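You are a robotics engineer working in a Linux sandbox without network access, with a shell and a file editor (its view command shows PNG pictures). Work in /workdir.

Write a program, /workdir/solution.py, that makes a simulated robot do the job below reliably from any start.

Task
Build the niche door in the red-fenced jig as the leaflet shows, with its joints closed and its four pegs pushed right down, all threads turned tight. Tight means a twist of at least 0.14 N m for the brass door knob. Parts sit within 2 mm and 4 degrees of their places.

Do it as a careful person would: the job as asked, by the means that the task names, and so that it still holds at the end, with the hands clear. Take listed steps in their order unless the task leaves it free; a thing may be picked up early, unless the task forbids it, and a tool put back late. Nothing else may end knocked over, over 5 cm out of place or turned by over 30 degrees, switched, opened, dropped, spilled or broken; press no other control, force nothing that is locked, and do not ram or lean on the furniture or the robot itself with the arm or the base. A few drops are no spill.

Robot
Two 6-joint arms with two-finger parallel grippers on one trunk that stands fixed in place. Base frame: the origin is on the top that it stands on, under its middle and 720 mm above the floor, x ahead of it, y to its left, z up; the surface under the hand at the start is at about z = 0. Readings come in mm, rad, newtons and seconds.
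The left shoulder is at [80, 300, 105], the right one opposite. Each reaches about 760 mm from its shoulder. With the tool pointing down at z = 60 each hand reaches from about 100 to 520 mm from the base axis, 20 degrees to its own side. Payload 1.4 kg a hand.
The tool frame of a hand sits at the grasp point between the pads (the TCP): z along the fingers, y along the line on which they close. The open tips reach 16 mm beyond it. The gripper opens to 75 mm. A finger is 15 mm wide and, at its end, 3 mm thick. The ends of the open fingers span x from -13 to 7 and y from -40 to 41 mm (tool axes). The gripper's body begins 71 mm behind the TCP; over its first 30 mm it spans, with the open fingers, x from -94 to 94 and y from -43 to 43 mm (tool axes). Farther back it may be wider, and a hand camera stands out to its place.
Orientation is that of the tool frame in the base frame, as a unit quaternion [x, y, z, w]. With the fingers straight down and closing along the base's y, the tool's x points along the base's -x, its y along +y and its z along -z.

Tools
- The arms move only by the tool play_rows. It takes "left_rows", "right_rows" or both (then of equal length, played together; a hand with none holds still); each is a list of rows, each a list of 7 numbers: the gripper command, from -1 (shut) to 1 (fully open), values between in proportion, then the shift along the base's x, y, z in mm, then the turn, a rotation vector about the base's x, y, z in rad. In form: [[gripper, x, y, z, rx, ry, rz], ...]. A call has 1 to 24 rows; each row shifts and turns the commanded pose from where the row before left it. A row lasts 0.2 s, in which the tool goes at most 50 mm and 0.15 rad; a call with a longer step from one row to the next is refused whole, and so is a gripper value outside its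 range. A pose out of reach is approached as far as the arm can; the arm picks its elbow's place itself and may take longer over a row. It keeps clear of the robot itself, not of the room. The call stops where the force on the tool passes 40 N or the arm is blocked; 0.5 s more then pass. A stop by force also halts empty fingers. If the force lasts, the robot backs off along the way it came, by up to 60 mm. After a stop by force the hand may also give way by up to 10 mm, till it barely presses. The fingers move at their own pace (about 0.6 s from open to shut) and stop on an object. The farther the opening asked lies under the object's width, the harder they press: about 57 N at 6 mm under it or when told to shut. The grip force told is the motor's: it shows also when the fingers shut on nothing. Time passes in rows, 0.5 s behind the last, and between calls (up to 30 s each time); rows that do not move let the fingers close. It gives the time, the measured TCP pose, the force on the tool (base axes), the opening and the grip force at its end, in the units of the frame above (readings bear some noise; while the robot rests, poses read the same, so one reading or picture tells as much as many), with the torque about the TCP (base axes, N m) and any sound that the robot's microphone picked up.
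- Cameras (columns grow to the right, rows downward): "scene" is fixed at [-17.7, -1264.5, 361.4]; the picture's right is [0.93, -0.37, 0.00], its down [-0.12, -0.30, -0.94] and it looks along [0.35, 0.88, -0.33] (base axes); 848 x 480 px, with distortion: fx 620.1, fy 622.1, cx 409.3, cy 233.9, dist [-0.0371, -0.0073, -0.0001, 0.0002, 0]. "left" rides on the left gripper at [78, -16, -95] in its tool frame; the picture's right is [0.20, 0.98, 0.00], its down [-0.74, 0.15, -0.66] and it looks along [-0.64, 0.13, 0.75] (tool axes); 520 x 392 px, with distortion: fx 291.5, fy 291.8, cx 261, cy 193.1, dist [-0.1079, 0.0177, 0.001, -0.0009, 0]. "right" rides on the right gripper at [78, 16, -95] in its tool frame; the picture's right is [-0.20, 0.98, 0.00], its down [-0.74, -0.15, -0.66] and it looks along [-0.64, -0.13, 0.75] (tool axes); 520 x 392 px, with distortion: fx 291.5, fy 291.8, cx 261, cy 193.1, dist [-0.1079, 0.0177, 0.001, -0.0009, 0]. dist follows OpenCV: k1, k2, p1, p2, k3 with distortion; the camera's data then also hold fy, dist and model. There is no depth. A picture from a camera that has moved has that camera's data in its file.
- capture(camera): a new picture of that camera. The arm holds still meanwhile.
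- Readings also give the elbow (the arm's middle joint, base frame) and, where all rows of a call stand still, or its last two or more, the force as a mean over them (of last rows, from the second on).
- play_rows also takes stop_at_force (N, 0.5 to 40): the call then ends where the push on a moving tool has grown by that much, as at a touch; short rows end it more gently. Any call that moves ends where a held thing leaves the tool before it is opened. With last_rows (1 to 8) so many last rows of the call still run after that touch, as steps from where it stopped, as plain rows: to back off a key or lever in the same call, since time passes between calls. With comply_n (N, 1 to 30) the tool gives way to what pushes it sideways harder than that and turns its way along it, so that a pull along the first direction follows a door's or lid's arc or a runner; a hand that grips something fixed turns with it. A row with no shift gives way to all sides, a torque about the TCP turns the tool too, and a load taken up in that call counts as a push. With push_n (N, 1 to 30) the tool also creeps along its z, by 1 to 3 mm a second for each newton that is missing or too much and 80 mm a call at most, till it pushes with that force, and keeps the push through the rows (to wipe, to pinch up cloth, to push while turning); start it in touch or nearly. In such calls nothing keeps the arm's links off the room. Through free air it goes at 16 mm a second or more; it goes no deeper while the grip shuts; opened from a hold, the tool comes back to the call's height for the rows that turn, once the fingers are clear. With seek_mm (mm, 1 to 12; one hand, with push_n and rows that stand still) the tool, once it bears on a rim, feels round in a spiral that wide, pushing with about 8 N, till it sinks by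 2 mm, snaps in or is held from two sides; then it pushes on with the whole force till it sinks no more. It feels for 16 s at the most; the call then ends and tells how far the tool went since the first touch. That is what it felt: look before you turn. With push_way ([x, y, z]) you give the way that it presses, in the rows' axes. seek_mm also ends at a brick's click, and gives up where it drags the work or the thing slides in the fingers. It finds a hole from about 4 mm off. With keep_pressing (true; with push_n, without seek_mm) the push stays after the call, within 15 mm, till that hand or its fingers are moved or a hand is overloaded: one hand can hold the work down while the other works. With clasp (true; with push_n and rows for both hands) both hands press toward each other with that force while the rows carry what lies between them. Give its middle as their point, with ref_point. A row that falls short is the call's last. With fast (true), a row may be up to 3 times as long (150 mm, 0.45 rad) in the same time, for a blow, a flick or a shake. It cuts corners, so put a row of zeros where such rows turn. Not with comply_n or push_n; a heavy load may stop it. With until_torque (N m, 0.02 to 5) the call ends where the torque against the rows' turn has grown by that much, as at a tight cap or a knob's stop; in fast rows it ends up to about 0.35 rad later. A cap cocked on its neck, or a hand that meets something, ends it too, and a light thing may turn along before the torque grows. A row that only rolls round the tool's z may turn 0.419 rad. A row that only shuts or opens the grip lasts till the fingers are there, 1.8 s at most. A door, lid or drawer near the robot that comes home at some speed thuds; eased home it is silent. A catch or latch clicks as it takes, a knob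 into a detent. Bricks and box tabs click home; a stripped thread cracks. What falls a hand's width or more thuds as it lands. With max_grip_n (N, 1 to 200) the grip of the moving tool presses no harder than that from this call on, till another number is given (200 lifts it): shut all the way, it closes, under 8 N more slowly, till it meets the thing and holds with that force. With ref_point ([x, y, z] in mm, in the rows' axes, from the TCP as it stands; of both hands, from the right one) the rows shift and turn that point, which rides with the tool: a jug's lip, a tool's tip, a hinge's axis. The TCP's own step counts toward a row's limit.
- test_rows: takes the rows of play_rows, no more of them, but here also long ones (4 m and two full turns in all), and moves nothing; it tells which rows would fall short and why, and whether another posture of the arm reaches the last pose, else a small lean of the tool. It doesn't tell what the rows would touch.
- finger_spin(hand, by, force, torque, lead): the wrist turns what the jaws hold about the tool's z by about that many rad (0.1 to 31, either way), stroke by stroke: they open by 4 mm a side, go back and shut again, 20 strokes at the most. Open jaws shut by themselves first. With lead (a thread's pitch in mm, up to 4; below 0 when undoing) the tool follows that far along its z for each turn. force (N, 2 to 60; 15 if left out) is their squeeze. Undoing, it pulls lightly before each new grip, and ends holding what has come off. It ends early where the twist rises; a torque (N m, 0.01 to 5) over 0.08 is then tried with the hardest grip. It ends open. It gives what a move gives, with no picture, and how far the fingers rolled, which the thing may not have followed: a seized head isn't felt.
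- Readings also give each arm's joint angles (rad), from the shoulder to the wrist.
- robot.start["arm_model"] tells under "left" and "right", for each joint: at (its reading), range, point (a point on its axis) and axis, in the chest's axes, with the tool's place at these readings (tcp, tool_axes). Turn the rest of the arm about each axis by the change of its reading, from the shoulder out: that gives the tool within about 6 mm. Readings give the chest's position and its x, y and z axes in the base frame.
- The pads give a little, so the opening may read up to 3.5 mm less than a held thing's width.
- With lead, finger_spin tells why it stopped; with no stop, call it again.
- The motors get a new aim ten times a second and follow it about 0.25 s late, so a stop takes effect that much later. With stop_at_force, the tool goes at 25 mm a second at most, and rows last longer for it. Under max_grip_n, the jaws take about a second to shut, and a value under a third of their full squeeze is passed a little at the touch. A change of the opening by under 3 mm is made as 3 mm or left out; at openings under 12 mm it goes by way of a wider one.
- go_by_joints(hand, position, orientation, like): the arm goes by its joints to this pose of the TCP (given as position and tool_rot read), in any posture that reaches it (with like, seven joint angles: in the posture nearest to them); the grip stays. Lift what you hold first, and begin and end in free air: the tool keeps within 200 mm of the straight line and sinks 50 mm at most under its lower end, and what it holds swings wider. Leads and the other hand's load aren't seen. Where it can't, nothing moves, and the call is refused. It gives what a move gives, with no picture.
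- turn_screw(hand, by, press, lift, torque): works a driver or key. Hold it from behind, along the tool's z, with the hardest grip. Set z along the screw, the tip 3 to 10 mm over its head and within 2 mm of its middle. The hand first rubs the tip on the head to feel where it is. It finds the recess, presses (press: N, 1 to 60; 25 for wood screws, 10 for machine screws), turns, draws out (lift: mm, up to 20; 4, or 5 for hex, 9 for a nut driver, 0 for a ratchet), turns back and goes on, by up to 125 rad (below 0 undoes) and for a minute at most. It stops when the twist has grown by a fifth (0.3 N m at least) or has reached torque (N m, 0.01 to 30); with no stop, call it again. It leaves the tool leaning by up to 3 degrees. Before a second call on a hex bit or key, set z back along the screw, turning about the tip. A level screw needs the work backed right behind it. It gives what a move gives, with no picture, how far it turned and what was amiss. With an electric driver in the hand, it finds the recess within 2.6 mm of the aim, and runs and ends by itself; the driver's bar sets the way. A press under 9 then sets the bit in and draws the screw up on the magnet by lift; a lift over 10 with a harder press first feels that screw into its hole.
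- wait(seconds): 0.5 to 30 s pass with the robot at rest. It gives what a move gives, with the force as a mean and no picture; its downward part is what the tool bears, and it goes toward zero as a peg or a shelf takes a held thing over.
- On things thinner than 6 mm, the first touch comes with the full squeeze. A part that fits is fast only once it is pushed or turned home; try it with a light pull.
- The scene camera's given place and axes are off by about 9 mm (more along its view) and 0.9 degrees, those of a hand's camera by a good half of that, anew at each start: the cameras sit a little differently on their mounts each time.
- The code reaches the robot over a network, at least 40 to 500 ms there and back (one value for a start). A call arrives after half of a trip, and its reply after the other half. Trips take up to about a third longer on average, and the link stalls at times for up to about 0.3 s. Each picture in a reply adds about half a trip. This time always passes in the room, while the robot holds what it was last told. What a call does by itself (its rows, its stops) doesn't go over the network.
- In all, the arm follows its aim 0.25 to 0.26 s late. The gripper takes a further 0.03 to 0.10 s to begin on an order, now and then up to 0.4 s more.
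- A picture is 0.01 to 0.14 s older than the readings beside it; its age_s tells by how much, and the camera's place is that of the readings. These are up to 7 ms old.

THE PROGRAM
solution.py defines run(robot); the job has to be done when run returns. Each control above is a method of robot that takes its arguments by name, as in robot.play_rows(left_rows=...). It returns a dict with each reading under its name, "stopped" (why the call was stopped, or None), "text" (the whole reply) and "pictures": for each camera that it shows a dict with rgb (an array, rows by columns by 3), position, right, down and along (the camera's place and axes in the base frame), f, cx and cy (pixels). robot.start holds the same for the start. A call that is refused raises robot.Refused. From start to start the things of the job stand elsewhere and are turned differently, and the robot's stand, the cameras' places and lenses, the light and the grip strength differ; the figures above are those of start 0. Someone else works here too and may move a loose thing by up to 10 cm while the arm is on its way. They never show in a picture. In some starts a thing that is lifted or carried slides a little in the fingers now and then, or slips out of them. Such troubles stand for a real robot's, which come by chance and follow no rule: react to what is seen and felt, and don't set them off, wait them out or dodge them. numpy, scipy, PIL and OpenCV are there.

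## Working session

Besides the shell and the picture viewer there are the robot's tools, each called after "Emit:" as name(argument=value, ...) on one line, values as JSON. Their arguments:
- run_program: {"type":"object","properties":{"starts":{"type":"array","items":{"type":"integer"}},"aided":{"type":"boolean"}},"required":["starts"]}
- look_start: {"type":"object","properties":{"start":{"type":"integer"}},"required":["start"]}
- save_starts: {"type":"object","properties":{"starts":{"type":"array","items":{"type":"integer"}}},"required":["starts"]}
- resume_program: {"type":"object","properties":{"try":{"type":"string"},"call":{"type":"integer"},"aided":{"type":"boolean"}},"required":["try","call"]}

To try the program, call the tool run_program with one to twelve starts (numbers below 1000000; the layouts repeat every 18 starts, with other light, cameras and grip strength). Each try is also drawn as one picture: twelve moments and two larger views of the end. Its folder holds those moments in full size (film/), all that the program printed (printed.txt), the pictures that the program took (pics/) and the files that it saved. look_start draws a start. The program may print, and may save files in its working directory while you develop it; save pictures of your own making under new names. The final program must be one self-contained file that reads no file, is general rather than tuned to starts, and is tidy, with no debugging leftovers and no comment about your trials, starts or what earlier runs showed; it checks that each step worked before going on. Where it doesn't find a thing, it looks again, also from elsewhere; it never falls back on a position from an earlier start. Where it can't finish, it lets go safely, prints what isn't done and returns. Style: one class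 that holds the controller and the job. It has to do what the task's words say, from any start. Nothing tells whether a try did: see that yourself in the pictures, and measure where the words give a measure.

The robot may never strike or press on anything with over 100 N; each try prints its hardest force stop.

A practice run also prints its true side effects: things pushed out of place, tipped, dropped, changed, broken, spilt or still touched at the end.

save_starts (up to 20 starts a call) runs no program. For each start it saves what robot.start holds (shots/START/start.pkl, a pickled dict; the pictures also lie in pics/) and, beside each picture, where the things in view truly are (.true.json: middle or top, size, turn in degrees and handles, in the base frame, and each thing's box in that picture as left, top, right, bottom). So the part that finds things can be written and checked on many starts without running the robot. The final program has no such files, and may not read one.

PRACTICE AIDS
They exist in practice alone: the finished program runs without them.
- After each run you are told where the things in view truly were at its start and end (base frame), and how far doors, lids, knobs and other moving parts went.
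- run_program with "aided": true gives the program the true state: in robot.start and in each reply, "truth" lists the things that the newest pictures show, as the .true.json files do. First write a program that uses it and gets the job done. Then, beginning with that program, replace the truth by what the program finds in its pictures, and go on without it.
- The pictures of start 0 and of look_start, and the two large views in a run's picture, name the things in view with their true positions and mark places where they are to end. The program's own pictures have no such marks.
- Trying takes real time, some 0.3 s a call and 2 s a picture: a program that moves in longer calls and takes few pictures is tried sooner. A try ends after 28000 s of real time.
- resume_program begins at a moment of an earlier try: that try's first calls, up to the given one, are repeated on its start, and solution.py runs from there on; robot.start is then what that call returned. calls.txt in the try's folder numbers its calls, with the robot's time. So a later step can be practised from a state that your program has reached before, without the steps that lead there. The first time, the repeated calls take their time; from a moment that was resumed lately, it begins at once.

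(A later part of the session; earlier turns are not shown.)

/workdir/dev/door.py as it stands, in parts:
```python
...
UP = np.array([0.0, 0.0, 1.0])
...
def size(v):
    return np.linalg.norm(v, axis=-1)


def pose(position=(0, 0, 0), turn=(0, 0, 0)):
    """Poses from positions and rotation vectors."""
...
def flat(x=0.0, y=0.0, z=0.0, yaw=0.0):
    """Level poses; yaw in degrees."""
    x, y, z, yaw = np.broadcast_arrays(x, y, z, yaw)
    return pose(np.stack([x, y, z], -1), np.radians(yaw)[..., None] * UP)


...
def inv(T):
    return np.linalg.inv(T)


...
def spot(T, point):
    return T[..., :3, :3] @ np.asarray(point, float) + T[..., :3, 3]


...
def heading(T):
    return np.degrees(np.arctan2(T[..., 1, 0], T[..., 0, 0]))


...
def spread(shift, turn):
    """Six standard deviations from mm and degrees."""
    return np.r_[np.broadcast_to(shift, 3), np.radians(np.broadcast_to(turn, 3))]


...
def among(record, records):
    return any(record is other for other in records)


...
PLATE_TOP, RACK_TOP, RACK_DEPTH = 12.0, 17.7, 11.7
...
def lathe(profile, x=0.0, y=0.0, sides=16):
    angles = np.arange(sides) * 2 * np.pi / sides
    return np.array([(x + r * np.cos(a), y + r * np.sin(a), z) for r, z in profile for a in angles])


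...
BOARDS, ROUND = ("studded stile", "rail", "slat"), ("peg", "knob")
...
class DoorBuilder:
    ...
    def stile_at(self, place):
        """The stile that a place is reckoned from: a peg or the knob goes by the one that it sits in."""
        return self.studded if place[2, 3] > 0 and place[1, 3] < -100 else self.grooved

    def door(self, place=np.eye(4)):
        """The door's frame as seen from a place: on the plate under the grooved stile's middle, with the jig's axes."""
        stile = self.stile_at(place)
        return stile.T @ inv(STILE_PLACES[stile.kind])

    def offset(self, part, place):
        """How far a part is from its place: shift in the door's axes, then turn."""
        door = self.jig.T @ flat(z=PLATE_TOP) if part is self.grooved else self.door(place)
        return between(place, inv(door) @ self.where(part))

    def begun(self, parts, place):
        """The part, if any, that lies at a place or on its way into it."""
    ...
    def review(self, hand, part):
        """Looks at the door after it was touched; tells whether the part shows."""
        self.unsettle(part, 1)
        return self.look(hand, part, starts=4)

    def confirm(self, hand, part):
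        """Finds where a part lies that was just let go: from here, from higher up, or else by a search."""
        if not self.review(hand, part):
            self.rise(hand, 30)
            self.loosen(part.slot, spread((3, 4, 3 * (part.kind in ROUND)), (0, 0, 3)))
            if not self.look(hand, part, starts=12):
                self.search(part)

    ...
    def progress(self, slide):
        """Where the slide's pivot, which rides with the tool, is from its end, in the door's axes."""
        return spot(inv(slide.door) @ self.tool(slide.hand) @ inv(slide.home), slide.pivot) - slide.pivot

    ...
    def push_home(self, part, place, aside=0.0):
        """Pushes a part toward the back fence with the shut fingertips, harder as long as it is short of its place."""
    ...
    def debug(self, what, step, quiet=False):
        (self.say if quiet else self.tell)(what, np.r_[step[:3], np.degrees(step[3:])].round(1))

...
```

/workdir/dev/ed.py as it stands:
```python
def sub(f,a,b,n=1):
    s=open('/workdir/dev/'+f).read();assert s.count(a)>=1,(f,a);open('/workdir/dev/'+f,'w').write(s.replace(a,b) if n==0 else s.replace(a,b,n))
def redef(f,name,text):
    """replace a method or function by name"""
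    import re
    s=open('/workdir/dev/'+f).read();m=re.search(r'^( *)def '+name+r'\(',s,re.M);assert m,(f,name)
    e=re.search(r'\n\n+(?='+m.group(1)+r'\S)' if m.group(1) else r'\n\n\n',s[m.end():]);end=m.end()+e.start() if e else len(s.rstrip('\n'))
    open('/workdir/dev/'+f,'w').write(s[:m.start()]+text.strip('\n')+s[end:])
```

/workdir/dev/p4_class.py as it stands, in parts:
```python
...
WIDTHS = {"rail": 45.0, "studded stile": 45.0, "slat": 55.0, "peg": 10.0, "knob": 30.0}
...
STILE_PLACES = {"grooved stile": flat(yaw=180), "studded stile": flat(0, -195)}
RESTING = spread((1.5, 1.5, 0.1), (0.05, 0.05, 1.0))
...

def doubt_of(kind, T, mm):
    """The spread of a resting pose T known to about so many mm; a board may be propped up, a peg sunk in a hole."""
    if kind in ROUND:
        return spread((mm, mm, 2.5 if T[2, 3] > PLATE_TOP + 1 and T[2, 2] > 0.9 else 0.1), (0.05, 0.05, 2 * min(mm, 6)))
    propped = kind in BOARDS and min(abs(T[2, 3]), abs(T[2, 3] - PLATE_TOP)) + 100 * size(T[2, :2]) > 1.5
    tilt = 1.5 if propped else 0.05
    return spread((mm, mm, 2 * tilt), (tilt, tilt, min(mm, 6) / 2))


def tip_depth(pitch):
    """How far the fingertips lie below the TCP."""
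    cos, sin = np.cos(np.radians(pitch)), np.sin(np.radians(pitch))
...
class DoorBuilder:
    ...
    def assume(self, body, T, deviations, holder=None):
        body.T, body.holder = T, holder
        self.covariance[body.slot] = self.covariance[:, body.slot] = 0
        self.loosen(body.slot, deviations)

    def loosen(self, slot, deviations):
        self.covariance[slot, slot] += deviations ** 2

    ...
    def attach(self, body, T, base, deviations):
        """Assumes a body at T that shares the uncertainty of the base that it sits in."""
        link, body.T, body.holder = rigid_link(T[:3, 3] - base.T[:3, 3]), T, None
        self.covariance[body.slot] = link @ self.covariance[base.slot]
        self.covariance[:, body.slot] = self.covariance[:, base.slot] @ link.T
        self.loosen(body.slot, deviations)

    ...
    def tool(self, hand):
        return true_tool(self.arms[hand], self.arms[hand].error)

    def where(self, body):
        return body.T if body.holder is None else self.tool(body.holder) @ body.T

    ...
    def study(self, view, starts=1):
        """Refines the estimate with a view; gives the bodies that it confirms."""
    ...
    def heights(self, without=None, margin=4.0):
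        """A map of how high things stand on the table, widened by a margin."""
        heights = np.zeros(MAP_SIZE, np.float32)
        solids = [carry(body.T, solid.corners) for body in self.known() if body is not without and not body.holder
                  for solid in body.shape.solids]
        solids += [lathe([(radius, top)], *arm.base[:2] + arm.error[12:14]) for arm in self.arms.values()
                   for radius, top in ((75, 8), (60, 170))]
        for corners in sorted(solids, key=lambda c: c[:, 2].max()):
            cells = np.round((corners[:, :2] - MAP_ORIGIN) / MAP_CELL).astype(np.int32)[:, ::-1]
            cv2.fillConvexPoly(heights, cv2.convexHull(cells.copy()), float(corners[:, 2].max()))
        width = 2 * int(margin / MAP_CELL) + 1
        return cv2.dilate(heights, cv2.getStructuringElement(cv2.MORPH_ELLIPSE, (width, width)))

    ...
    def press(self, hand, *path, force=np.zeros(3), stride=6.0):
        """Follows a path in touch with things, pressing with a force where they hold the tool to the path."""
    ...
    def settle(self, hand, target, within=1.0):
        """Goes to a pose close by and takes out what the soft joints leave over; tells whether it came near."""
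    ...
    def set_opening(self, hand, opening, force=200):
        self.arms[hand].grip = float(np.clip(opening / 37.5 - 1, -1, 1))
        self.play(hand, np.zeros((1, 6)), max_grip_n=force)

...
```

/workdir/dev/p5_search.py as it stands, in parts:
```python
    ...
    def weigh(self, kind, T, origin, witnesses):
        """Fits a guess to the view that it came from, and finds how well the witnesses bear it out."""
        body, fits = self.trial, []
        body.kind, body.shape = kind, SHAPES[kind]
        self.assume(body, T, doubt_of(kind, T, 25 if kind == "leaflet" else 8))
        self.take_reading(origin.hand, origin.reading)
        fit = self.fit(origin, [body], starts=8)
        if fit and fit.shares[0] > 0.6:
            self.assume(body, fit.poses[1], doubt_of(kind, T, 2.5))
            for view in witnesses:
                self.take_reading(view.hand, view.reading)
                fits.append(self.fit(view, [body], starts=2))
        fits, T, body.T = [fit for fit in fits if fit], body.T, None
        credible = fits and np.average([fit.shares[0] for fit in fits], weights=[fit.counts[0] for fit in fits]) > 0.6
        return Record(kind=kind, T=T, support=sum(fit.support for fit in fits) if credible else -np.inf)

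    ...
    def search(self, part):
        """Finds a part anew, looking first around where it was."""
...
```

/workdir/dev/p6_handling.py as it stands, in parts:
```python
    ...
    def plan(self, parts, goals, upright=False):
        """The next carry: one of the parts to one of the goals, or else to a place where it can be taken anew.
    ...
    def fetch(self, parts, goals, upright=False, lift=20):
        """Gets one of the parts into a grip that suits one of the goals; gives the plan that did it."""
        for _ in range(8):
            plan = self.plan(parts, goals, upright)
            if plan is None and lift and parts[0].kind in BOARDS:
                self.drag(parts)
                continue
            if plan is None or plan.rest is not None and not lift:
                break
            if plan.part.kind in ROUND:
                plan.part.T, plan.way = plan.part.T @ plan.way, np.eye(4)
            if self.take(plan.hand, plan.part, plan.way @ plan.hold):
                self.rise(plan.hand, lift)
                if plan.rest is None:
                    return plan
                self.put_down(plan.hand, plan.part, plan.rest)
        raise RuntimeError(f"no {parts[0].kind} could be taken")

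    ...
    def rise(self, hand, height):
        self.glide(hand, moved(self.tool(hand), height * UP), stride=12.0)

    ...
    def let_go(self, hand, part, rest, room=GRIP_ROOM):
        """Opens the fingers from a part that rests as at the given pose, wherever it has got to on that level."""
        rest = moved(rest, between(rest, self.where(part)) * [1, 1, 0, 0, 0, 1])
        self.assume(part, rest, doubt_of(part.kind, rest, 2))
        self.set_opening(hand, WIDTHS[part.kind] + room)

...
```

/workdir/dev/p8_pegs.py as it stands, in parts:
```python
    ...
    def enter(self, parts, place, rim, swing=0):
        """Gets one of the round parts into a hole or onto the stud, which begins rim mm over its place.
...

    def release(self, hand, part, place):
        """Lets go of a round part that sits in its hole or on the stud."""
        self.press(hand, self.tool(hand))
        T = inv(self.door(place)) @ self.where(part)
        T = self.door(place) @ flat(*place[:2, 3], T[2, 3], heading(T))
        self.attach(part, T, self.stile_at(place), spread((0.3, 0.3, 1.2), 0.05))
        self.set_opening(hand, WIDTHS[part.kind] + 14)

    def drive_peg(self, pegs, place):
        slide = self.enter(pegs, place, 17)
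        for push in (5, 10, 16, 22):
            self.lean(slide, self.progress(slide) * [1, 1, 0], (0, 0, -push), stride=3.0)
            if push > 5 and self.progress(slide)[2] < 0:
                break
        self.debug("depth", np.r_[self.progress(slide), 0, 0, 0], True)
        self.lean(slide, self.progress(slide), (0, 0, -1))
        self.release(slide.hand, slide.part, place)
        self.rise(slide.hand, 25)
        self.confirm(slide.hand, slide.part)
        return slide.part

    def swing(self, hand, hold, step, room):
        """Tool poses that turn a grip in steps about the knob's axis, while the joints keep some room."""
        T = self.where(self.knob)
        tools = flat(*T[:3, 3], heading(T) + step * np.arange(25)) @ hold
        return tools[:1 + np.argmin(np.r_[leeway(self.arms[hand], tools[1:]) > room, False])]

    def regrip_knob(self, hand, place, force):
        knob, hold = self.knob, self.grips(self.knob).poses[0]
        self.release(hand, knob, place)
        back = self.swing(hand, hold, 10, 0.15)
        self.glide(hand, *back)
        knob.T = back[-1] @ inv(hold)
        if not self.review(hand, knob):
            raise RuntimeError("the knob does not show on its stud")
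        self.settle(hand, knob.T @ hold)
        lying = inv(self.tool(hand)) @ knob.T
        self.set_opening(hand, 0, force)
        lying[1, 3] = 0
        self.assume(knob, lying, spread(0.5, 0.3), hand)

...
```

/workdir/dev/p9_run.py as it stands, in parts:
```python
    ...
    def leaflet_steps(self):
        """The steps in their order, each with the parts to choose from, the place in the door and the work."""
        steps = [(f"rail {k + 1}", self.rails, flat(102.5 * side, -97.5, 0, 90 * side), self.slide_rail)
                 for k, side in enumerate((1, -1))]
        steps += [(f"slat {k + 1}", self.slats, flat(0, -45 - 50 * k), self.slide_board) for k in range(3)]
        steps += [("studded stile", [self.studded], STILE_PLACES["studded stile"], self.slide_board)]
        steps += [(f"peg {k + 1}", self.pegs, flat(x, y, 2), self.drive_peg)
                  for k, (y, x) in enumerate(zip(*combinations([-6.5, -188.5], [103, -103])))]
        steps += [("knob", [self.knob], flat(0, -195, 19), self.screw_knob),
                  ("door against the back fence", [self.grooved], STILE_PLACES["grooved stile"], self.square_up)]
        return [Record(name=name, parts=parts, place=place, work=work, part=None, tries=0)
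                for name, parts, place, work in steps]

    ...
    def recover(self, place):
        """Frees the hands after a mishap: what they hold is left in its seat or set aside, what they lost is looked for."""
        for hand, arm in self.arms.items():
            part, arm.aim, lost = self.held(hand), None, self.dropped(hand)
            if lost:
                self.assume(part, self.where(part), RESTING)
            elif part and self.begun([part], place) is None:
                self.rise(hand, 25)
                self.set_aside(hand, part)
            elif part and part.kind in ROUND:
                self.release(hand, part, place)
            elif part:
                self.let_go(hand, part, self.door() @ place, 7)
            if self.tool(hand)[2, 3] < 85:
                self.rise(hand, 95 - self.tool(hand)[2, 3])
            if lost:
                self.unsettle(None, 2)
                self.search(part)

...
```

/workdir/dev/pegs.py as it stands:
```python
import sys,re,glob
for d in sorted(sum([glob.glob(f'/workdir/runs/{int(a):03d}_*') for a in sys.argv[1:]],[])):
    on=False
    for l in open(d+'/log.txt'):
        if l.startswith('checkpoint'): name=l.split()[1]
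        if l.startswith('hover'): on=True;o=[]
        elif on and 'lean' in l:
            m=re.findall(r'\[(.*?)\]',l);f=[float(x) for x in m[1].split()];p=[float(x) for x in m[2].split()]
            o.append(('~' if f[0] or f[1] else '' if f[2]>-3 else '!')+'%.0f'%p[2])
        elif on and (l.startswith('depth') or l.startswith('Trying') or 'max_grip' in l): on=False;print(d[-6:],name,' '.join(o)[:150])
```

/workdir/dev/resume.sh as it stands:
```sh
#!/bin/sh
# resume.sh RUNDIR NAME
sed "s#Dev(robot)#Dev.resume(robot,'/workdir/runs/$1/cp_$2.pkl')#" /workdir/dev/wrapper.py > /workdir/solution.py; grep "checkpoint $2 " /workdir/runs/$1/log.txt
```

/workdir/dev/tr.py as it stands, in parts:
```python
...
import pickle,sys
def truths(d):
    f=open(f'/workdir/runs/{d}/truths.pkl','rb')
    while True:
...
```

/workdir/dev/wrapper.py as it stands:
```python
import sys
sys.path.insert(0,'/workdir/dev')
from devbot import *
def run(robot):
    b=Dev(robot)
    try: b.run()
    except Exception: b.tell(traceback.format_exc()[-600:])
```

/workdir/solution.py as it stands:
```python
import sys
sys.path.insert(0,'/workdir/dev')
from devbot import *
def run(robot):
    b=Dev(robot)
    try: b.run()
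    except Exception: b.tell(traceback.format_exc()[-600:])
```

View /workdir/out/a.png

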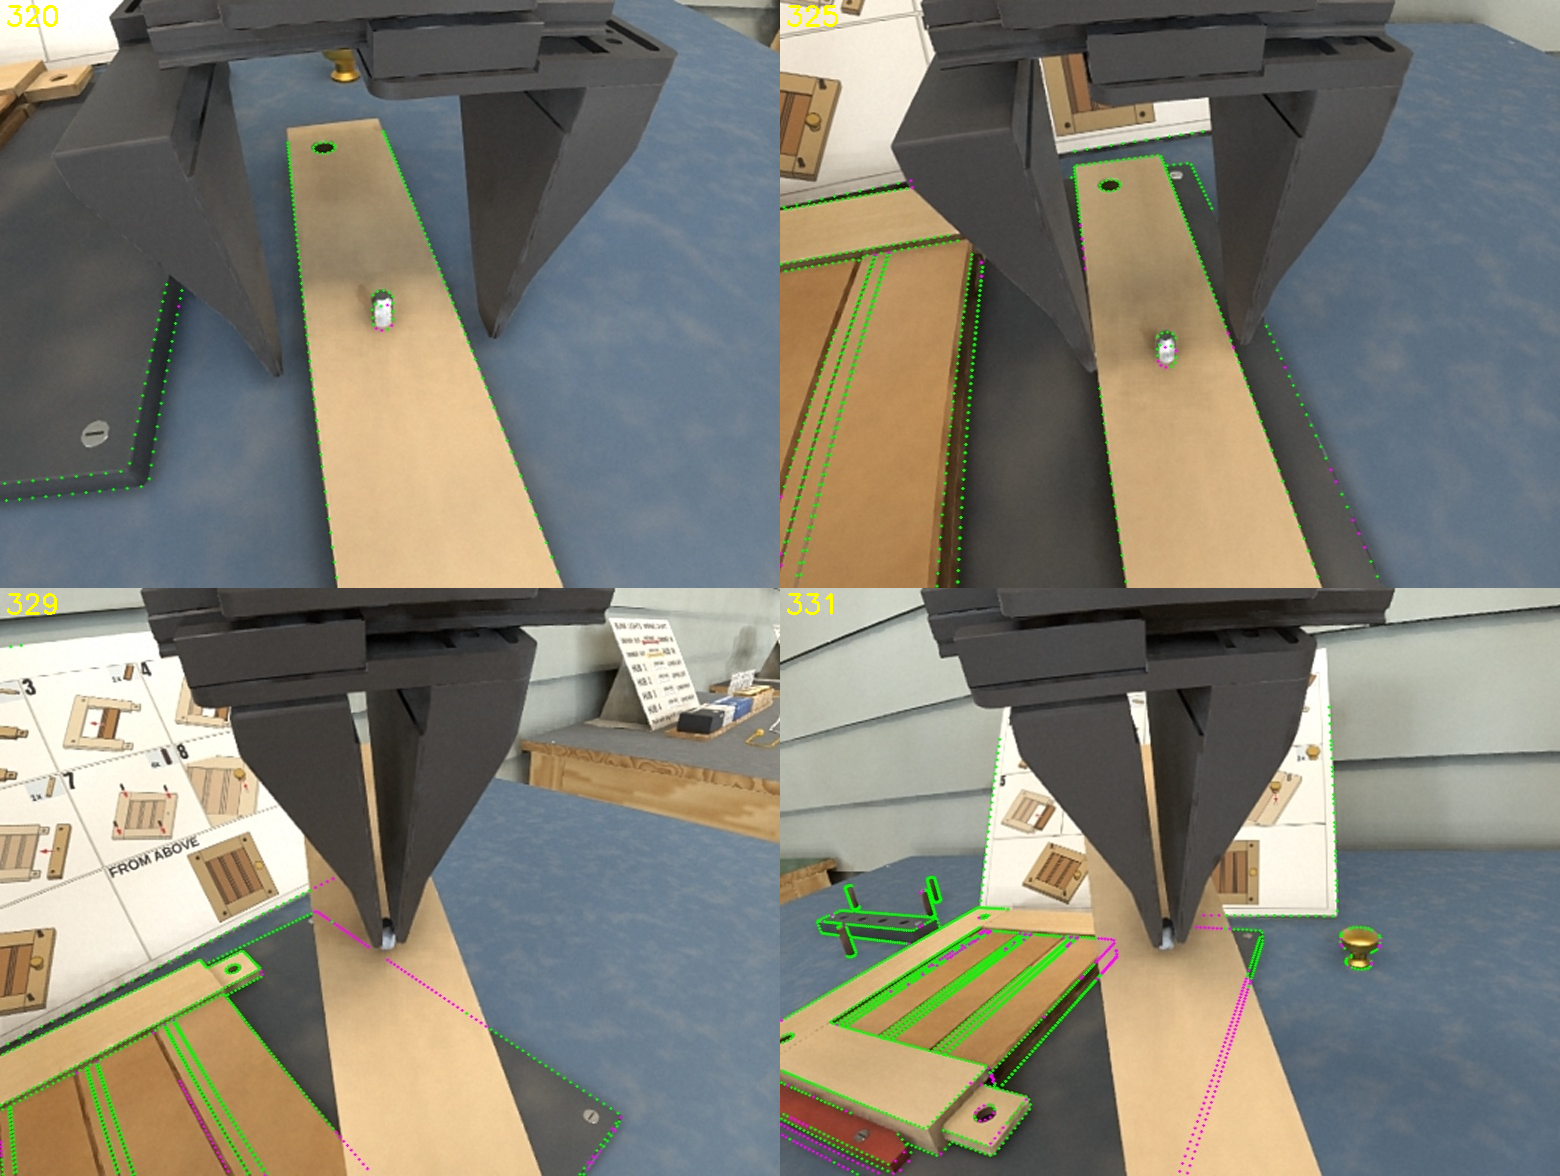

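```bash
cd /workdir; python dev/pegs.py 31 32 | cut -c1-200 | head -50; cat dev/ed.py; sed -n 230,323p dev/p3_vision.py
```

```text
tart43 peg1 16 15 15 ~15 ~15 ~15 15 ~15 ~14 ~11 6 !-2 !-2
tart43 peg2 14 14 ~11 5 !-2 !-2
tart43 peg3 17 11 4 !-1 !-2
tart43 peg4 14 9 !-0 !-1
tart46 peg1 16 14 12 ~12 ~9 2 !-3 !-4
tart46 peg2 16 13 7 !-3 !-4
tart46 peg3 18 16 15 ~16 ~15 ~16 16 ~15 ~15 ~15 15 ~15 ~14 ~13 12 ~10 7 !-2 !-3
tart46 peg4 15 13 8 !-0 !-2
tart47 peg1 14 13 ~13 ~3 -3 !-3 !-4
tart47 peg2 16 15 ~15 ~14 ~12 7 !-1 !-2
tart47 peg3 17 14 11 6 !-2 !-3
tart47 peg4 14 9 !-2 !-2
tart47 knob 12 8 6
tart50 peg1 15 13 ~9 2 !-2 !-3
tart50 peg2 17 15 14 ~15 ~15 ~14 14 ~15 ~13 ~10 5 !-2 !-3
tart50 peg3 15 11 4 !-2 !-2
tart50 peg4 15 13 9 !-1 !-3
tart50 knob 8 6
tart52 peg1 18 15 15 ~15 ~15 ~15 15 ~15 ~14 ~13 12 8 !-2 !-2
tart52 peg2 15 14 ~14 ~11 5 !-1 !-1
tart52 peg3 15 12 8 !-1 !-2
tart52 peg4 14 12 8 !-2 !-2
tart52 knob 8 5
tart37 peg1 14 9 !-2 !-3
tart37 peg2 15 13 8 !-1 !-1
tart37 peg3 15 13 10 4 !-2 !-3
tart37 peg4 15 14 ~14 ~15 ~14 14 ~14 ~14 ~14 14 ~14 ~14 ~13 9 !-1 !-2
tart37 knob 9 6
tart43 peg1 15 13 12 4 !-2 !-2
tart43 peg2 15 14 ~14 ~14 ~13 9 !-2 !-2
tart43 peg3 15 12 3 !-2 !-2
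tart43 peg4 15 13 11 7 !-1 !-1
tart43 knob 10 6
tart44 peg1 15 13 10 5 !-3 !-3
tart44 peg2 15 14 ~13 ~13 ~12 9 !-2 !-2
tart44 peg3 15 14 ~5 -0 !-1 !-2
tart44 peg4 15 11 5 !-1 !-1
tart44 knob 10 6
tart46 peg1 16 14 14 ~13 ~9 2 !-2 !-3
tart46 peg2 16 10 0 !-3 !-4
tart46 peg3 19 15 15 ~15 ~15 ~15 15 ~15 ~15 ~13 13 ~13 ~9 4 !-2 !-3
tart46 peg4 16 14 ~14 ~14 ~14 14 ~14 ~14 ~14 14 ~14 ~14 ~14 14 ~14 ~14 ~14 14 ~14 ~13 ~14 14 ~14 ~14 ~14 14 ~14 ~14 ~14 14 ~13 ~14 ~14 14 ~14 ~14 ~14 14 ~14 ~14 ~
tart46 peg4_1 16 14 ~13 ~13 ~12 7 !-3 !-3
tart46 knob 9 6
tart49 peg1 13 5 !-3 !-4
tart49 peg2 15 13 ~12 ~11 5 !-2 !-3
tart49 peg3 14 7 !-2 !-3
tart49 peg4 16 14 14 ~13 ~11 9 !9 !8 !7 !3
tart51 peg1 15 12 2 !-3 !-3
tart51 peg2 16 14 12 7 !-2 !-2
def sub(f,a,b,n=1):
    s=open('/workdir/dev/'+f).read();assert s.count(a)>=1,(f,a);open('/workdir/dev/'+f,'w').write(s.replace(a,b) if n==0 else s.replace(a,b,n))
def redef(f,name,text):
    """replace a method or function by name"""
    import re
    s=open('/workdir/dev/'+f).read();m=re.search(r'^( *)def '+name+r'\(',s,re.M);assert m,(f,name)
    e=re.search(r'\n\n+(?='+m.group(1)+r'\S)' if m.group(1) else r'\n\n\n',s[m.end():]);end=m.end()+e.start() if e else len(s.rstrip('\n'))
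    open('/workdir/dev/'+f,'w').write(s[:m.start()]+text.strip('\n')+s[end:])
def height_at(heights, points):
    cells = np.clip(((points[..., :2] - MAP_ORIGIN) / MAP_CELL + 0.5).astype(int), 0, np.array(MAP_SIZE) - 1)
    return heights[cells[..., 0], cells[..., 1]]


def resting_poses(kind, T, heights):
    """A board at T: level on the table or the plate, and also propped on whatever else lies under it."""
    corners = SHAPES[kind].solids[0].corners
    under = np.stack(combinations(*np.linspace(corners.min(0) + 4, corners.max(0) - 4, 25).T[:2]), 1)
    levels = height_at(heights, carry(T, np.insert(under, 2, 0, 1)))
    slope_x, slope_y, level = linprog([0, 0, 1], -np.insert(under, 2, 1, 1), -levels, bounds=(None, None)).x
    poses = [moved(T, PLATE_TOP * (np.median(levels) >= PLATE_TOP) * UP)]
    return poses + [T @ pose(level * UP, np.arctan([slope_y, -slope_x, 0]))] * int(abs(level - poses[0][2, 3]) > 1)


def footprint_guesses(view, kind, heights):
    """Poses at which a thing's footprint matches the unexplained colours of a view."""
    plans, ground = [], np.minimum(height_at(heights, GROUND), PLATE_TOP * (kind in BOARDS))
    for colour, levels, _ in FOOTPRINTS[kind]:
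        signs = np.where(view.masks[colour], 1, -1).astype(np.float32) * view.unexplained
        plans.append(np.min([sample(signs, project(view.lens, view.camera, np.dstack([GROUND, ground + z])))
                             for z in levels], axis=0) * (size(GROUND - view.camera[:2, 3]) < 720))
    marked = np.argwhere(plans[-1] > 0.5)
    if len(marked) < 100:
        return
    crop = tuple(slice(max(low - 40, 0), high + 40) for low, high in zip(marked.min(0), marked.max(0)))
    yaws = range(0, 180 if kind in BOARDS else 360, 4)
    scores = np.mean([[cv2.filter2D(plan[crop], -1, template(kind, layer, yaw), borderType=cv2.BORDER_CONSTANT)
                       for yaw in yaws] for layer, plan in enumerate(plans)], axis=0)
    best = scores.max(0)
    for _ in range(4 if kind in BOARDS else 1):
        i, j = np.unravel_index(best.argmax(), best.shape)
        if best[i, j] > (0.35 if kind == "jig" else 0.9):
            T = flat(*GROUND[crop][i, j], 0, yaws[scores[:, i, j].argmax()])
            poses = [P @ flat(yaw=yaw) for P in resting_poses(kind, T, heights) for yaw in (0, 180)] if kind in BOARDS else [T]
            yield Record(kind=kind, view=view, score=best[i, j], centre=spot(poses[-1], 10 * UP), poses=poses)
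            best[(np.abs((GROUND[crop] - T[:2, 3]) @ T[:2, :2]) < (130, 35)).all(-1)] = 0


def blob_guesses(view, kind, heights):
    """Poses at which a peg or the knob, standing or lying, would explain a blob of its colour."""
    mask = view.masks["walnut" if kind == "peg" else "wood"] & (view.unexplained > 0.5)
    _, labels, stats, centres = cv2.connectedComponentsWithStats(mask.astype(np.uint8))
    origin = view.camera[:3, 3]
    for label in np.flatnonzero(stats[1:, 4] > 20) + 1:
        blob = labels == label
        along = cv2.PCACompute(np.argwhere(blob)[:, ::-1].astype(float), None)[1][0]
        rays = sight_lines(view.lens, view.camera, centres[label] + np.outer([0, 1], along))
        ray, (dx, dy, _) = rays[0], np.diff(rays / rays[:, 2:], axis=0)[0]
        area = stats[label, 4] * ((origin[2] - 15) / ray[2] / view.lens["f"]) ** 2 * (ray @ view.camera[:3, 2]) ** 3
        fitting = 70 < area < 600 if kind == "peg" else 350 < area < 1300 and view.masks["brass"][blob].mean() > 0.25
        if ray[2] > -0.3 or not fitting:
            continue
        wide, narrow = (cv2.dilate(blob.astype(np.uint8), np.ones((width, width))) for width in (9, 5))
        alone = (view.unexplained * ~view.masks["wood"])[wide > narrow].mean()
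        lying = flat(yaw=np.degrees(np.arctan2(dy, dx))) @ about(1, 90)
        poses = []
        for level in (0, PLATE_TOP, 16, RACK_TOP, 19, 28, 31):
            for turn, height in [(np.eye(4), 18), (lying, 5)][:1 + (kind == "peg")]:
                sunk = RACK_DEPTH * (level == RACK_TOP and height == 18)
                centre = origin + ray * (level + height - sunk / 2 - origin[2]) / ray[2]
                if abs(height_at(heights, centre) - level) < 0.5 and (np.abs(centre[:2] - (400, 0)) < (380, 980)).all():
                    poses.append(pose(centre - sunk / 2 * UP) @ turn @ pose(-18 * UP))
        if poses and alone > 0.3:
            yield Record(kind=kind, view=view, score=alone - ray[2], centre=spot(poses[0], 18 * UP), poses=poses)


def fallen_guess(views, part, heights, random):
    """Poses around where a part was lost at which it would cover the most of its colour, also on top of other things."""
    kind, count = part.kind, 40000 if part.kind == "peg" else 8000
    x, y = (part.last[:2, 3] + 45 * random.normal(size=(count, 2))).T
    yaws = random.uniform(0, 360, count) if kind in ROUND else heading(part.last) + 18 * random.normal(size=count)
    attitudes = ATTITUDES.get(kind, np.eye(4)[None])
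    classes = random.integers(len(attitudes), size=count)
    tries = flat(x, y, 0, yaws) @ attitudes[classes]
    points = carry(tries, np.array([0.85, 0.15]) @ random.choice(part.shape.points, (60, 2)))
    levels = np.quantile(height_at(heights, points), 0.7, axis=1, method="nearest")
    tries[:, 2, 3] += levels
    points[..., 2] += levels[:, None]
    scores = -size(tries[:, :2, 3] - part.last[:2, 3]) / 2000
    for view in views:
        own = view.masks[{"peg": "walnut", "knob": "brass"}.get(kind, "wood")]
        signs = np.where(own, view.vacant if kind in ROUND else view.unexplained, -0.3 if kind in ROUND else -1) * view.free
        shown = project(view.lens, view.camera, points).reshape(count // 100, -1, 2)
        scores += sample(signs.astype(np.float32), shown).reshape(count, -1).mean(1) / len(views)
    poses, centre = [], points[scores.argmax()].mean(0)
    for _ in range(20):
        best = scores.argmax()
        T = tries[best]
        poses.append(T if kind in ROUND else resting_poses(kind, flat(x[best], y[best], 0, yaws[best]), heights)[-1])
        scores[(classes == classes[best]) & (np.abs(points - points[best]).max((1, 2)) < 12)] = -np.inf
    return Record(kind=kind, view=None, score=9 * (kind in ROUND), centre=centre, poses=poses)
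```

```bash
cd /workdir; python dev/lt.py 032_start49 515 575 studded peg | cut -c1-190 | grep -v "^weak"
```

```text
#515 l n1 F[-3.3 -2.2 -1.1] w30.0  T: stil[341,38,27]-90 peg[558,500,18]119 peg[444,44,32]-114 peg[442,227,32]124 peg[236,227,32]115
#516 l n1 F[4.5 2. 1.] w30.0
#517 l n1 F[-0.7 -0.9 -0.1] w30.0
#518 l n1 F[-1.6 -1.5 -0.6] w30.0
#519 l n1 {max_grip_n: 200} F[-0.8 -0.2 -0.5] w7.9
#520 l n2 F[-4.3 -1.4 -1.6] w7.9  T: peg[556,499,37]119
#521 l n24 F[1. -0.4 0.7] w7.9  T: peg[427,122,66]105t3
#522 l n11 F[-0.8 1.2 -0.3] w7.9  T: peg[236,48,68]94
#523 look l dtool [-0.61 -0.66 -0.06 0.05 0.13 -0.08] [(jig,349,0.96),(groo,137,0.99),(stud,151,0.88),(knob,27,0.96),(leaf,56,0.98),(rail,106,1.0),(rail,38,0.87),(slat,164,0.99),(slat,274,0.
hold peg True [0.2 0.1 -0.1 0.2 -0.2 -0.]
#524 l n2 F[0.2 0.4 1.] w7.9  T: peg[236,43,60]94
#525 l n1 F[0.2 -0.1 0.6] w7.9  T: peg[237,43,58]95
#526 l n1 F[-0.1 -0.7 -0.1] w7.9  T: peg[237,44,55]95
#527 l n1 F[0.4 -1. 0.3] w7.9  T: peg[235,43,56]95t1
#528 look l dtool [0.1 -0.21 -0.27 -0.04 0.08 0.] [(jig,350,0.95),(groo,131,0.55),(stud,130,0.9),(knob,22,0.95),(leaf,44,0.89),(rail,104,1.0),(rail,21,1.0),(slat,139,0.99),(slat,273,0.99),(s
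#529 l n1 F[0.4 -0.6 0.2] w7.9  T: peg[237,43,56]95
#530 l n1 F[0.3 1.3 -1.8] w7.9  T: peg[236,44,56]94t1
#531 l n1 F[0.3 0. -0.3] w7.9
#532 look l dtool [0.14 0.14 0.12 0.09 0.08 0.06] [(jig,344,0.95),(groo,133,0.57),(stud,137,0.89),(knob,23,0.91),(leaf,46,0.93),(rail,104,1.0),(rail,25,0.88),(slat,147,1.0),(slat,273,0.98),(
hover [0.8 0.9 23.1 0. 0.9 -0.1]
#533 l n1 F[0.5 -0.6 -0.9] w7.9  T: peg[238,44,54]95
#534 l n1 F[0.4 -0.3 0.] w7.9  T: peg[236,45,52]95
#535 l n1 F[-0.3 0.5 0.] w7.9  T: peg[235,44,53]95t1
#536 l n2 F[-0.6 0.8 0.5] w7.9  T: peg[235,43,49]94t1
lean [0. 0. 14.5] [0 0 0] 0.0 [0. -0.1 15.7 -0.2 -0.1 -0.1]
#537 l n3 F[-0.1 0.8 1.2] w7.9  T: peg[236,44,48]95
lean [0. -0.1 15.7] [0. 0. -2.5] 0.0 [0.1 0.5 14.2 0.1 0. 0.]
#538 l n1 F[0.2 -0.8 1.1] w7.9
lean [0.1 0.5 14.2] [0. 0. -2.5] 0.0 [0. 0.4 14. 0.1 0. 0.]
#539 l n3 F[0. -1.4 2.2] w7.9  T: peg[237,45,47]95t1
lean [0.4 0.9 14.] [0.6 1.4 -2.5] 0.0 [1.4 1.9 13.4 0.4 -0.3 0.1]
#540 l n7 F[1.1 -1.6 1.] w7.9  T: stil[340,36,27]-89 peg[236,41,44]95 peg[444,44,32]-113
lean [-0.4 -0.9 14.] [-0.6 -1.4 -2.5] 0.0 [0.3 -2.2 10.9 -0.3 0.2 0.2]
#541 l n4 F[0. 0.3 4.] w7.9  T: peg[236,41,43]95t1
lean [0.3 -2.2 7.9] [0. 0. -2.5] 0.0 [0.8 -1.8 9.2 -0.1 -0.1 0.1]
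#542 l n5 F[-1.4 0.8 10.3] w7.9
lean [0.8 -1.8 0.] [0 0 -5] 0.0 [0.5 -1.2 8.6 -0.5 -0.4 -0.1]
#543 l n5 F[-1.2 0.9 15.5] w7.9  T: peg[236,41,43]94t1 peg[236,227,33]115
lean [0.5 -1.2 0.] [0 0 -10] 0.0 [-0. -1.4 8.1 -0.7 -0.4 -0.3]
#544 l n6 F[-1. 0.7 19.] w7.9  T: peg[236,41,43]95t1
lean [-0. -1.4 0.] [0 0 -16] 0.0 [-0.5 -1.2 7.4 -0.6 -0.5 -0.]
#545 l n6 F[-0.7 2.1 22.7] w7.9  T: peg[236,41,43]95t2
lean [-0.5 -1.2 0.] [0 0 -22] 0.0 [-1.9 1.2 2.8 0.2 -0. -0.1]
depth [-1.9 1.2 2.8 0. 0. 0.]
#546 l n10 F[0.1 0.8 3.3] w7.9  T: peg[237,41,43]96t2 peg[236,227,32]115
lean [-1.9 1.2 2.8] [0 0 -1] 0.0 [0.9 -1.1 9.2 -1.2 -1.1 0.2]
#547 l n2 F[0.4 -0.3 -1.] w7.9  T: peg[236,42,43]96t2
#548 l n1 {max_grip_n: 200} F[-0.1 -0.5 -0.2] w24.0  T: peg[236,43,42]95t8
#549 l n3 F[0.3 -0.2 -0.5] w24.0  T: peg[236,43,43]95t8
#550 look l dtool [0.4 -0.04 -0.46 0.07 0.07 0.1] [(jig,343,0.97),(groo,135,0.57),(stud,164,0.95),(knob,27,0.96),(leaf,40,0.82),(rail,110,0.96),(rail,51,0.84),(slat,154,0.93),(slat,273,0.98)
#551 l n3 F[0.3 0.1 -0.4] w24.0
#552 look l dtool [-0.45 -0.27 -0.14 -0.07 0.04 -0.19] [(jig,335,0.99),(groo,79,1.0),(stud,165,0.95),(knob,38,0.97),(leaf,54,1.0),(rail,119,0.94),(rail,62,0.61),(slat,197,0.93),(slat,274,0.9
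#553 l n13 F[0.1 -0.4 -0.4] w0.0
#554 look l dtool [0.25 -0.32 0.14 0.06 -0.04 -0.1] [(jig,252,1.0),(groo,111,1.0),(stud,183,0.97),(knob,39,1.0),(leaf,86,0.99),(rail,39,1.0),(rail,79,0.97),(slat,279,0.99),(slat,250,0.98),(s
#555 l n24 F[0.5 0.4 0.4] w0.0
#556 l n11 F[-0.7 0. -0.4] w0.0
#557 r n24 F[-2.1 0. -0.7] w0.0
#558 r n21 F[-0.5 -1.5 -0.6] w0.0
#559 look r dtool [0.08 -0.47 0.2 0.1 -0.01 0.08] [(jig,248,1.0),(groo,95,1.0),(leaf,33,1.0),(rail,37,1.0),(rail,51,1.0),(slat,81,0.99),(slat,281,0.99),(slat,268,0.93),(peg,24,1.0),(peg,20,1
peg [-1.4 4.1 10.1 -0. 0. -0.2]
checkpoint peg4_1 call 559
plan peg [228.87 45.99 23.85 0.48] left cost 0.7 goal 3 rest None take [-0. -0. 37.8 0. 0. 45.] 0.0 s
#560 r n24 F[0.7 -0.6 0.6] w0.0
#561 r n21 F[0.2 0.1 -0.2] w0.0
#562 l n24 F[-1.9 -0.1 -0.9] w30.0
#563 l n16 F[-0.2 0.4 0.6] w30.0
#564 look l dtool [0.61 0.64 -0.14 0.05 0.04 0.14] [(jig,182,0.89),(groo,49,0.96),(stud,298,0.94),(leaf,18,0.94),(rail,91,0.99),(rail,36,0.94),(slat,100,0.95),(slat,128,0.98),(slat,108,0.98)
#565 l n1 F[0.7 0.9 0.7] w30.0
#566 l n1 F[0.2 -0.3 0.] w30.0
#567 l n3 F[-1.1 0.1 -0.2] w30.0
#568 look l dtool [-0.22 -0.19 -0.06 -0.02 0. -0.09] [(jig,128,0.87),(groo,18,0.94),(stud,285,0.92),(rail,88,0.99),(rail,21,0.9),(slat,71,0.92),(slat,44,0.84),(slat,102,0.98),(peg,26,0.92)]
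#569 l n3 F[0.1 0. 0.7] w30.0
plan peg [229.67 45.83 23.74 45.59] left cost 0.7 goal 3 rest None take [-0. 0. 37.8 0. -0. 0.] 0.0 s
#570 l n3 F[0.1 -0.5 0.9] w30.0
#571 look l dtool [-0.35 0.06 -0.13 0.05 -0.06 -0.07] [(jig,184,0.91),(groo,53,0.94),(stud,297,0.93),(leaf,20,1.0),(rail,90,0.98),(rail,34,0.94),(slat,104,0.94),(slat,130,0.99),(slat,111,0.9
search peg [230. 46. 24.]
#572 l n20 F[0.7 -0.2 0.] w0.0
#574 l n24 F[0.4 0.2 0.] w0.0
#575 l n17 F[-0.4 -1. 0.] w0.0
```

```bash
cd /workdir/dev; cat > /tmp/e.py <<'EOF'
from ed import *
sub('p4_class.py','((75, 8), (60, 170))]','((77, 170),)]')
sub('p4_class.py','''        solids += [lathe([(radius, top)], *arm.base[:2] + arm.error[12:14]) for arm in self.arms.values()
                   for radius, top in ((77, 170),)]''','''        solids += [lathe([(77, 170)], *arm.base[:2] + arm.error[12:14]) for arm in self.arms.values()]''')
redef('p4_class.py','doubt_of','''
def doubt_of(kind, T, mm):
    """The spread of a resting pose T known to about so many mm; a board may be propped up, a peg sunk in a hole or leaning."""
    if kind in ROUND:
        raised = T[2, 3] > PLATE_TOP + 1 and T[2, 2] > 0.9
        tilt = 5 if raised and kind == "peg" and 18 < T[2, 3] < 30 else 0.05
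        return spread((mm, mm, 2.5 if raised else 0.1), (tilt, tilt, 2 * min(mm, 6)))
    propped = kind in BOARDS and min(abs(T[2, 3]), abs(T[2, 3] - PLATE_TOP)) + 100 * size(T[2, :2]) > 1.5
    tilt = 1.5 if propped else 0.05
    return spread((mm, mm, 2 * tilt), (tilt, tilt, min(mm, 6) / 2))
''')
sub('p5_search.py','''                for view in witnesses:
                    self.study(view, starts=2)
''','''                if not any([among(body, self.study(view, starts=2)) for view in witnesses]):
                    body.T = None
''')
sub('p6_handling.py','''            if plan is None or plan.rest is not None and not lift:
                break
''','''            if plan is None and lift:
                self.search(parts[0])
            if plan is None or plan.rest is not None and not lift:
                break
''')
redef('p8_pegs.py','sink','''
    def sink(self, slide, rim, goal):
        """Lowers a part lightly from the rim to the goal, rubbing it to and fro where it stays; tells if it got there."""
        self.settle(slide.hand, slide.door @ pose((rim + 2) * UP) @ slide.home, within=0.8)
        self.lean(slide, (rim - 2.5) * UP, (0, 0, 0), stride=3.0)
        centre = np.zeros(3)
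        for stroke in range(14):
            before = self.progress(slide)
            self.lean(slide, before * [1, 1, 0] + (before[2] - 3 * (before[2] < rim - 4)) * UP, (0, 0, -2.5), stride=3.0)
            depth, astray = self.progress(slide)[2], size(self.progress(slide)[:2]) > 8
            if depth < goal or astray or depth > rim + 5:
                return depth < goal and not astray
            if depth < rim - 4:
                centre = self.progress(slide) * [1, 1, 0]
            if depth > before[2] - 1.5:
                way, reach = spot(flat(yaw=stroke * 67.5), (1, 0, 0)), 1 + stroke / 5 * (depth > rim - 4)
                for side, out in ((1, 1), (-1, 1), (1, 0)):
                    self.lean(slide, centre + side * way * out * reach + depth * UP,
                              side * way * (0.8 + out * (0.6 + stroke / 14)) - 2.5 * UP, stride=3.0)
                    if self.progress(slide)[2] < depth - 2:
                        break
        return False
''')
redef('p8_pegs.py','release','''
    def release(self, hand, part, place):
        """Lets go of a round part that sits in its hole or on the stud; a peg that is not far in may lean."""
        self.press(hand, self.tool(hand))
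        T = inv(self.door(place)) @ self.where(part)
        lean = 5 if part.kind == "peg" and T[2, 3] > place[2, 3] + 4 else 0.05
        T = self.door(place) @ flat(*place[:2, 3], T[2, 3], heading(T))
        self.attach(part, T, self.stile_at(place), spread((0.3, 0.3, 1.2), (lean, lean, 0.05)))
        self.set_opening(hand, WIDTHS[part.kind] + 14)
''')
redef('p8_pegs.py','drive_peg','''
    def drive_peg(self, pegs, place):
        """Pushes a peg down. Where it stops on the tenon the joint is open, and is drawn or else pushed shut."""
        slide, inward = self.enter(pegs, place, 17), np.sign(-97.5 - place[1, 3])
        for push in (5, 10, 16, 22):
            self.lean(slide, self.progress(slide) * [1, 1, 0], (0, 0, -push), stride=3.0)
            if push > 5 and self.progress(slide)[2] < 0:
                break
            for side in (0, 1, -1) * (push < 16):
                if self.progress(slide)[2] > 5:
                    self.lean(slide, self.progress(slide) + (side, inward, 0), (1.5 * side, 3 * inward, -2), stride=3.0)
        self.debug("depth", np.r_[self.progress(slide), 0, 0, 0], True)
        self.lean(slide, self.progress(slide), (0, 0, -1))
        self.release(slide.hand, slide.part, place)
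        self.rise(slide.hand, 25)
        self.confirm(slide.hand, slide.part)
        if self.begun([slide.part], place) and self.offset(slide.part, place)[2] > 5:
            self.push_home(self.studded, STILE_PLACES["studded stile"], aside=0.7 * place[0, 3])
            self.loosen(slide.part.slot, spread((1, 2, 5), (4, 4, 0)))
        return slide.part
''')
sub('p8_pegs.py','''        if not self.review(hand, knob):
            raise RuntimeError("the knob does not show on its stud")
''','''        self.review(hand, knob)
''')
sub('p9_run.py','''                self.assume(part, self.where(part), RESTING)
''','''                self.assume(part, self.where(part), RESTING)
                self.set_opening(hand, 20)
''')
EOF
PYTHONPATH=. python /tmp/e.py && ./build.sh; grep -n "def doubt_of" -A12 p4_class.py | head -16; cd ..; export OMP_NUM_THREADS=1 OPENBLAS_NUM_THREADS=1; cat dev/t14.py; python dev/t14.py 2>&1 | cut -c1-220 | tail -30
```

```text
26:def doubt_of(kind, T, mm):
27-    """The spread of a resting pose T known to about so many mm; a board may be propped up, a peg sunk in a hole or leaning."""
28-    if kind in ROUND:
29-        raised = T[2, 3] > PLATE_TOP + 1 and T[2, 2] > 0.9
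30-        tilt = 5 if raised and kind == "peg" and 18 < T[2, 3] < 30 else 0.05
31-        return spread((mm, mm, 2.5 if raised else 0.1), (tilt, tilt, 2 * min(mm, 6)))
32-    propped = kind in BOARDS and min(abs(T[2, 3]), abs(T[2, 3] - PLATE_TOP)) + 100 * size(T[2, :2]) > 1.5
33-    tilt = 1.5 if propped else 0.05
34-    return spread((mm, mm, 2 * tilt), (tilt, tilt, min(mm, 6) / 2))
35-
36-
37-def tip_depth(pitch):
38-    """How far the fingertips lie below the TCP."""
"""offline planning over all layouts with truth: which carries are planned"""
from data import *
import multiprocessing as mp
from t4 import state
def lying_fix(b,T):
    for t in T:
        if t['tilt']:
            p=min(b.pegs,key=lambda p:size(p.T[:2,3]-t['centre'][:2]));p.T=flat(*t['centre'][:2],0,float(os.environ.get('Y',t['yaw']+90)))@ATTITUDES["peg"][1]
def job(s):
    st,V,T=load(s);b=DoorBuilder(Fake(st));with_truth(b,T);lying_fix(b,T);b.table_span=[f(p.T[1,3] for p in b.known()) for f in(min,max)];out=[]
    for name,parts,place,work in [(t.name,t.parts,t.place,t.work) for t in b.steps[:-1]]:
        free=[p for p in parts if not p.fitted];k=free[0].kind;D=b.door()
        if k in ROUND:
            turns=place@flat(yaw=np.arange(0,360,15));sw=-120*(k=='knob');goals=D@np.stack([moved(turns,20*UP),turns@flat(yaw=sw/2),turns@flat(yaw=sw)],1)
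        else:
            gaps={'rail':(42,0),'slat':(211.2+place[1,3],20),'studded stile':(43,15)}[k];goals=np.array([[D@pose((0,-g,0))@place for g in gaps]])
        o=''
        for i in range(5):
            p=b.plan(free,goals,k=='knob')
            if p is None: o+='NONE%s'%[six(q.T)[[0,1,5]].round() for q in free];break
            pit=np.degrees(np.arccos(min(1,-(p.part.T@p.way@p.hold)[2,2])))
            o+=p.hand[0].upper()+('%.0f'%pit if pit>25 else '')
            if p.rest is None: o+=('!%.0f'%p.cost if p.cost>6 else '');break
            p.part.T=p.rest
        else: o+='LOOP'
        q=p.part if p else free[0];q.T=D@place;q.fitted=True;out.append(o)
    print(s-18,*out,flush=True)
if __name__=='__main__': mp.Pool(2).map(job,[int(a)+18 for a in sys.argv[1:]] or range(18,36),1)
1 R R!7 R R R28 R R L R R32 R
0 R R R R R R R L R R32 R32R
2 R35 RR L L L R L L L L RL
3 R R R R28R LR R R L R32 L40 R
4 R35 RR L L L R L L L L R32L
5 R35 RR L L L R L L L L RL
7 R35 R L L L R L L L L RL
8 R35 R28 L L L R L L L L RL
6 RR35 RR L L L R L L L L R
9 R35 RR L L LL R L L L L RL
10 R R R LR LR R R L R L40 R51R
11 R35 R L L LL RL L L L L RL
12 RL R L L LL RL L L L L RL
13 RL RR L L LL R L L L L RL
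14 R R R LR LR NONE[array([ 592., -640.,   32.])] R L R L40 R
16 R35 R L L L R L L L L LL
15 L R L L L RR L L L L RL
17 R R35R R R LR R R R R LR47 R
```

```bash
cd /workdir; dev/resume.sh 032_start49 peg4; cat solution.py
```

```text
checkpoint peg4 call 507
import sys
sys.path.insert(0,'/workdir/dev')
from devbot import *
def run(robot):
    b=Dev.resume(robot,'/workdir/runs/032_start49/cp_peg4.pkl')
    try: b.run()
    except Exception: b.tell(traceback.format_exc()[-600:])
```

Emit:
resume_program(try="032_start49", call=507, aided=true)

```text
start 49: the program ran to its end; ended at 1351 s after 276 calls; force stops 0; side effects: none; picture: runs/033_start49/film.png
truly, at the start (base frame, mm): studded door stile middle [242.0, -95.0, 15.0], turned -103.0 degrees; door rail middle [223.0, -203.0, 10.0], turned 0.0 degrees; door rail middle [366.0, -357.0, 10.0], turned 152.0 degrees; beadboard slat middle [227.0, 346.0, 8.0], turned -87.0 degrees; beadboard slat middle [323.0, 462.0, 8.0], turned -92.0 degrees; beadboard slat middle [303.0, 594.0, 8.0], turned 135.0 degrees; walnut peg middle [558.0, 500.0, 18.0], turned 119.0 degrees; walnut peg middle [503.0, 393.0, 18.0], turned -73.0 degrees; walnut peg middle [467.0, 394.0, 18.0], turned 151.0 degrees; walnut peg middle [479.0, 427.0, 18.0], turned 40.0 degrees; brass door knob middle [409.0, -205.0, 14.0], turned 53.0 degrees; grooved door stile middle [340.0, 233.0, 22.0], turned -90.0 degrees
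truly, at the end (base frame, mm): studded door stile middle [341.0, 38.0, 27.0], turned -90.0 degrees; door rail middle [442.0, 135.0, 22.0], turned 90.0 degrees; door rail middle [237.0, 135.0, 22.0], turned -90.0 degrees; beadboard slat middle [340.0, 138.0, 20.0], turned -90.0 degrees; beadboard slat middle [340.0, 188.0, 20.0], turned -90.0 degrees; beadboard slat middle [340.0, 88.0, 20.0], turned -90.0 degrees; walnut peg middle [237.0, 44.0, 32.0], turned 98.0 degrees; walnut peg middle [444.0, 45.0, 32.0], turned -104.0 degrees; walnut peg middle [443.0, 226.0, 32.0], turned 132.0 degrees; walnut peg middle [236.0, 227.0, 32.0], turned 115.0 degrees; brass door knob middle [341.0, 38.0, 45.0], turned -102.0 degrees; grooved door stile middle [339.0, 233.0, 22.0], turned -90.0 degrees
tight [0.12 0.37 0.03 0.22 0.4  0.65] idle 0.04 strokes 9
The door is built.
```

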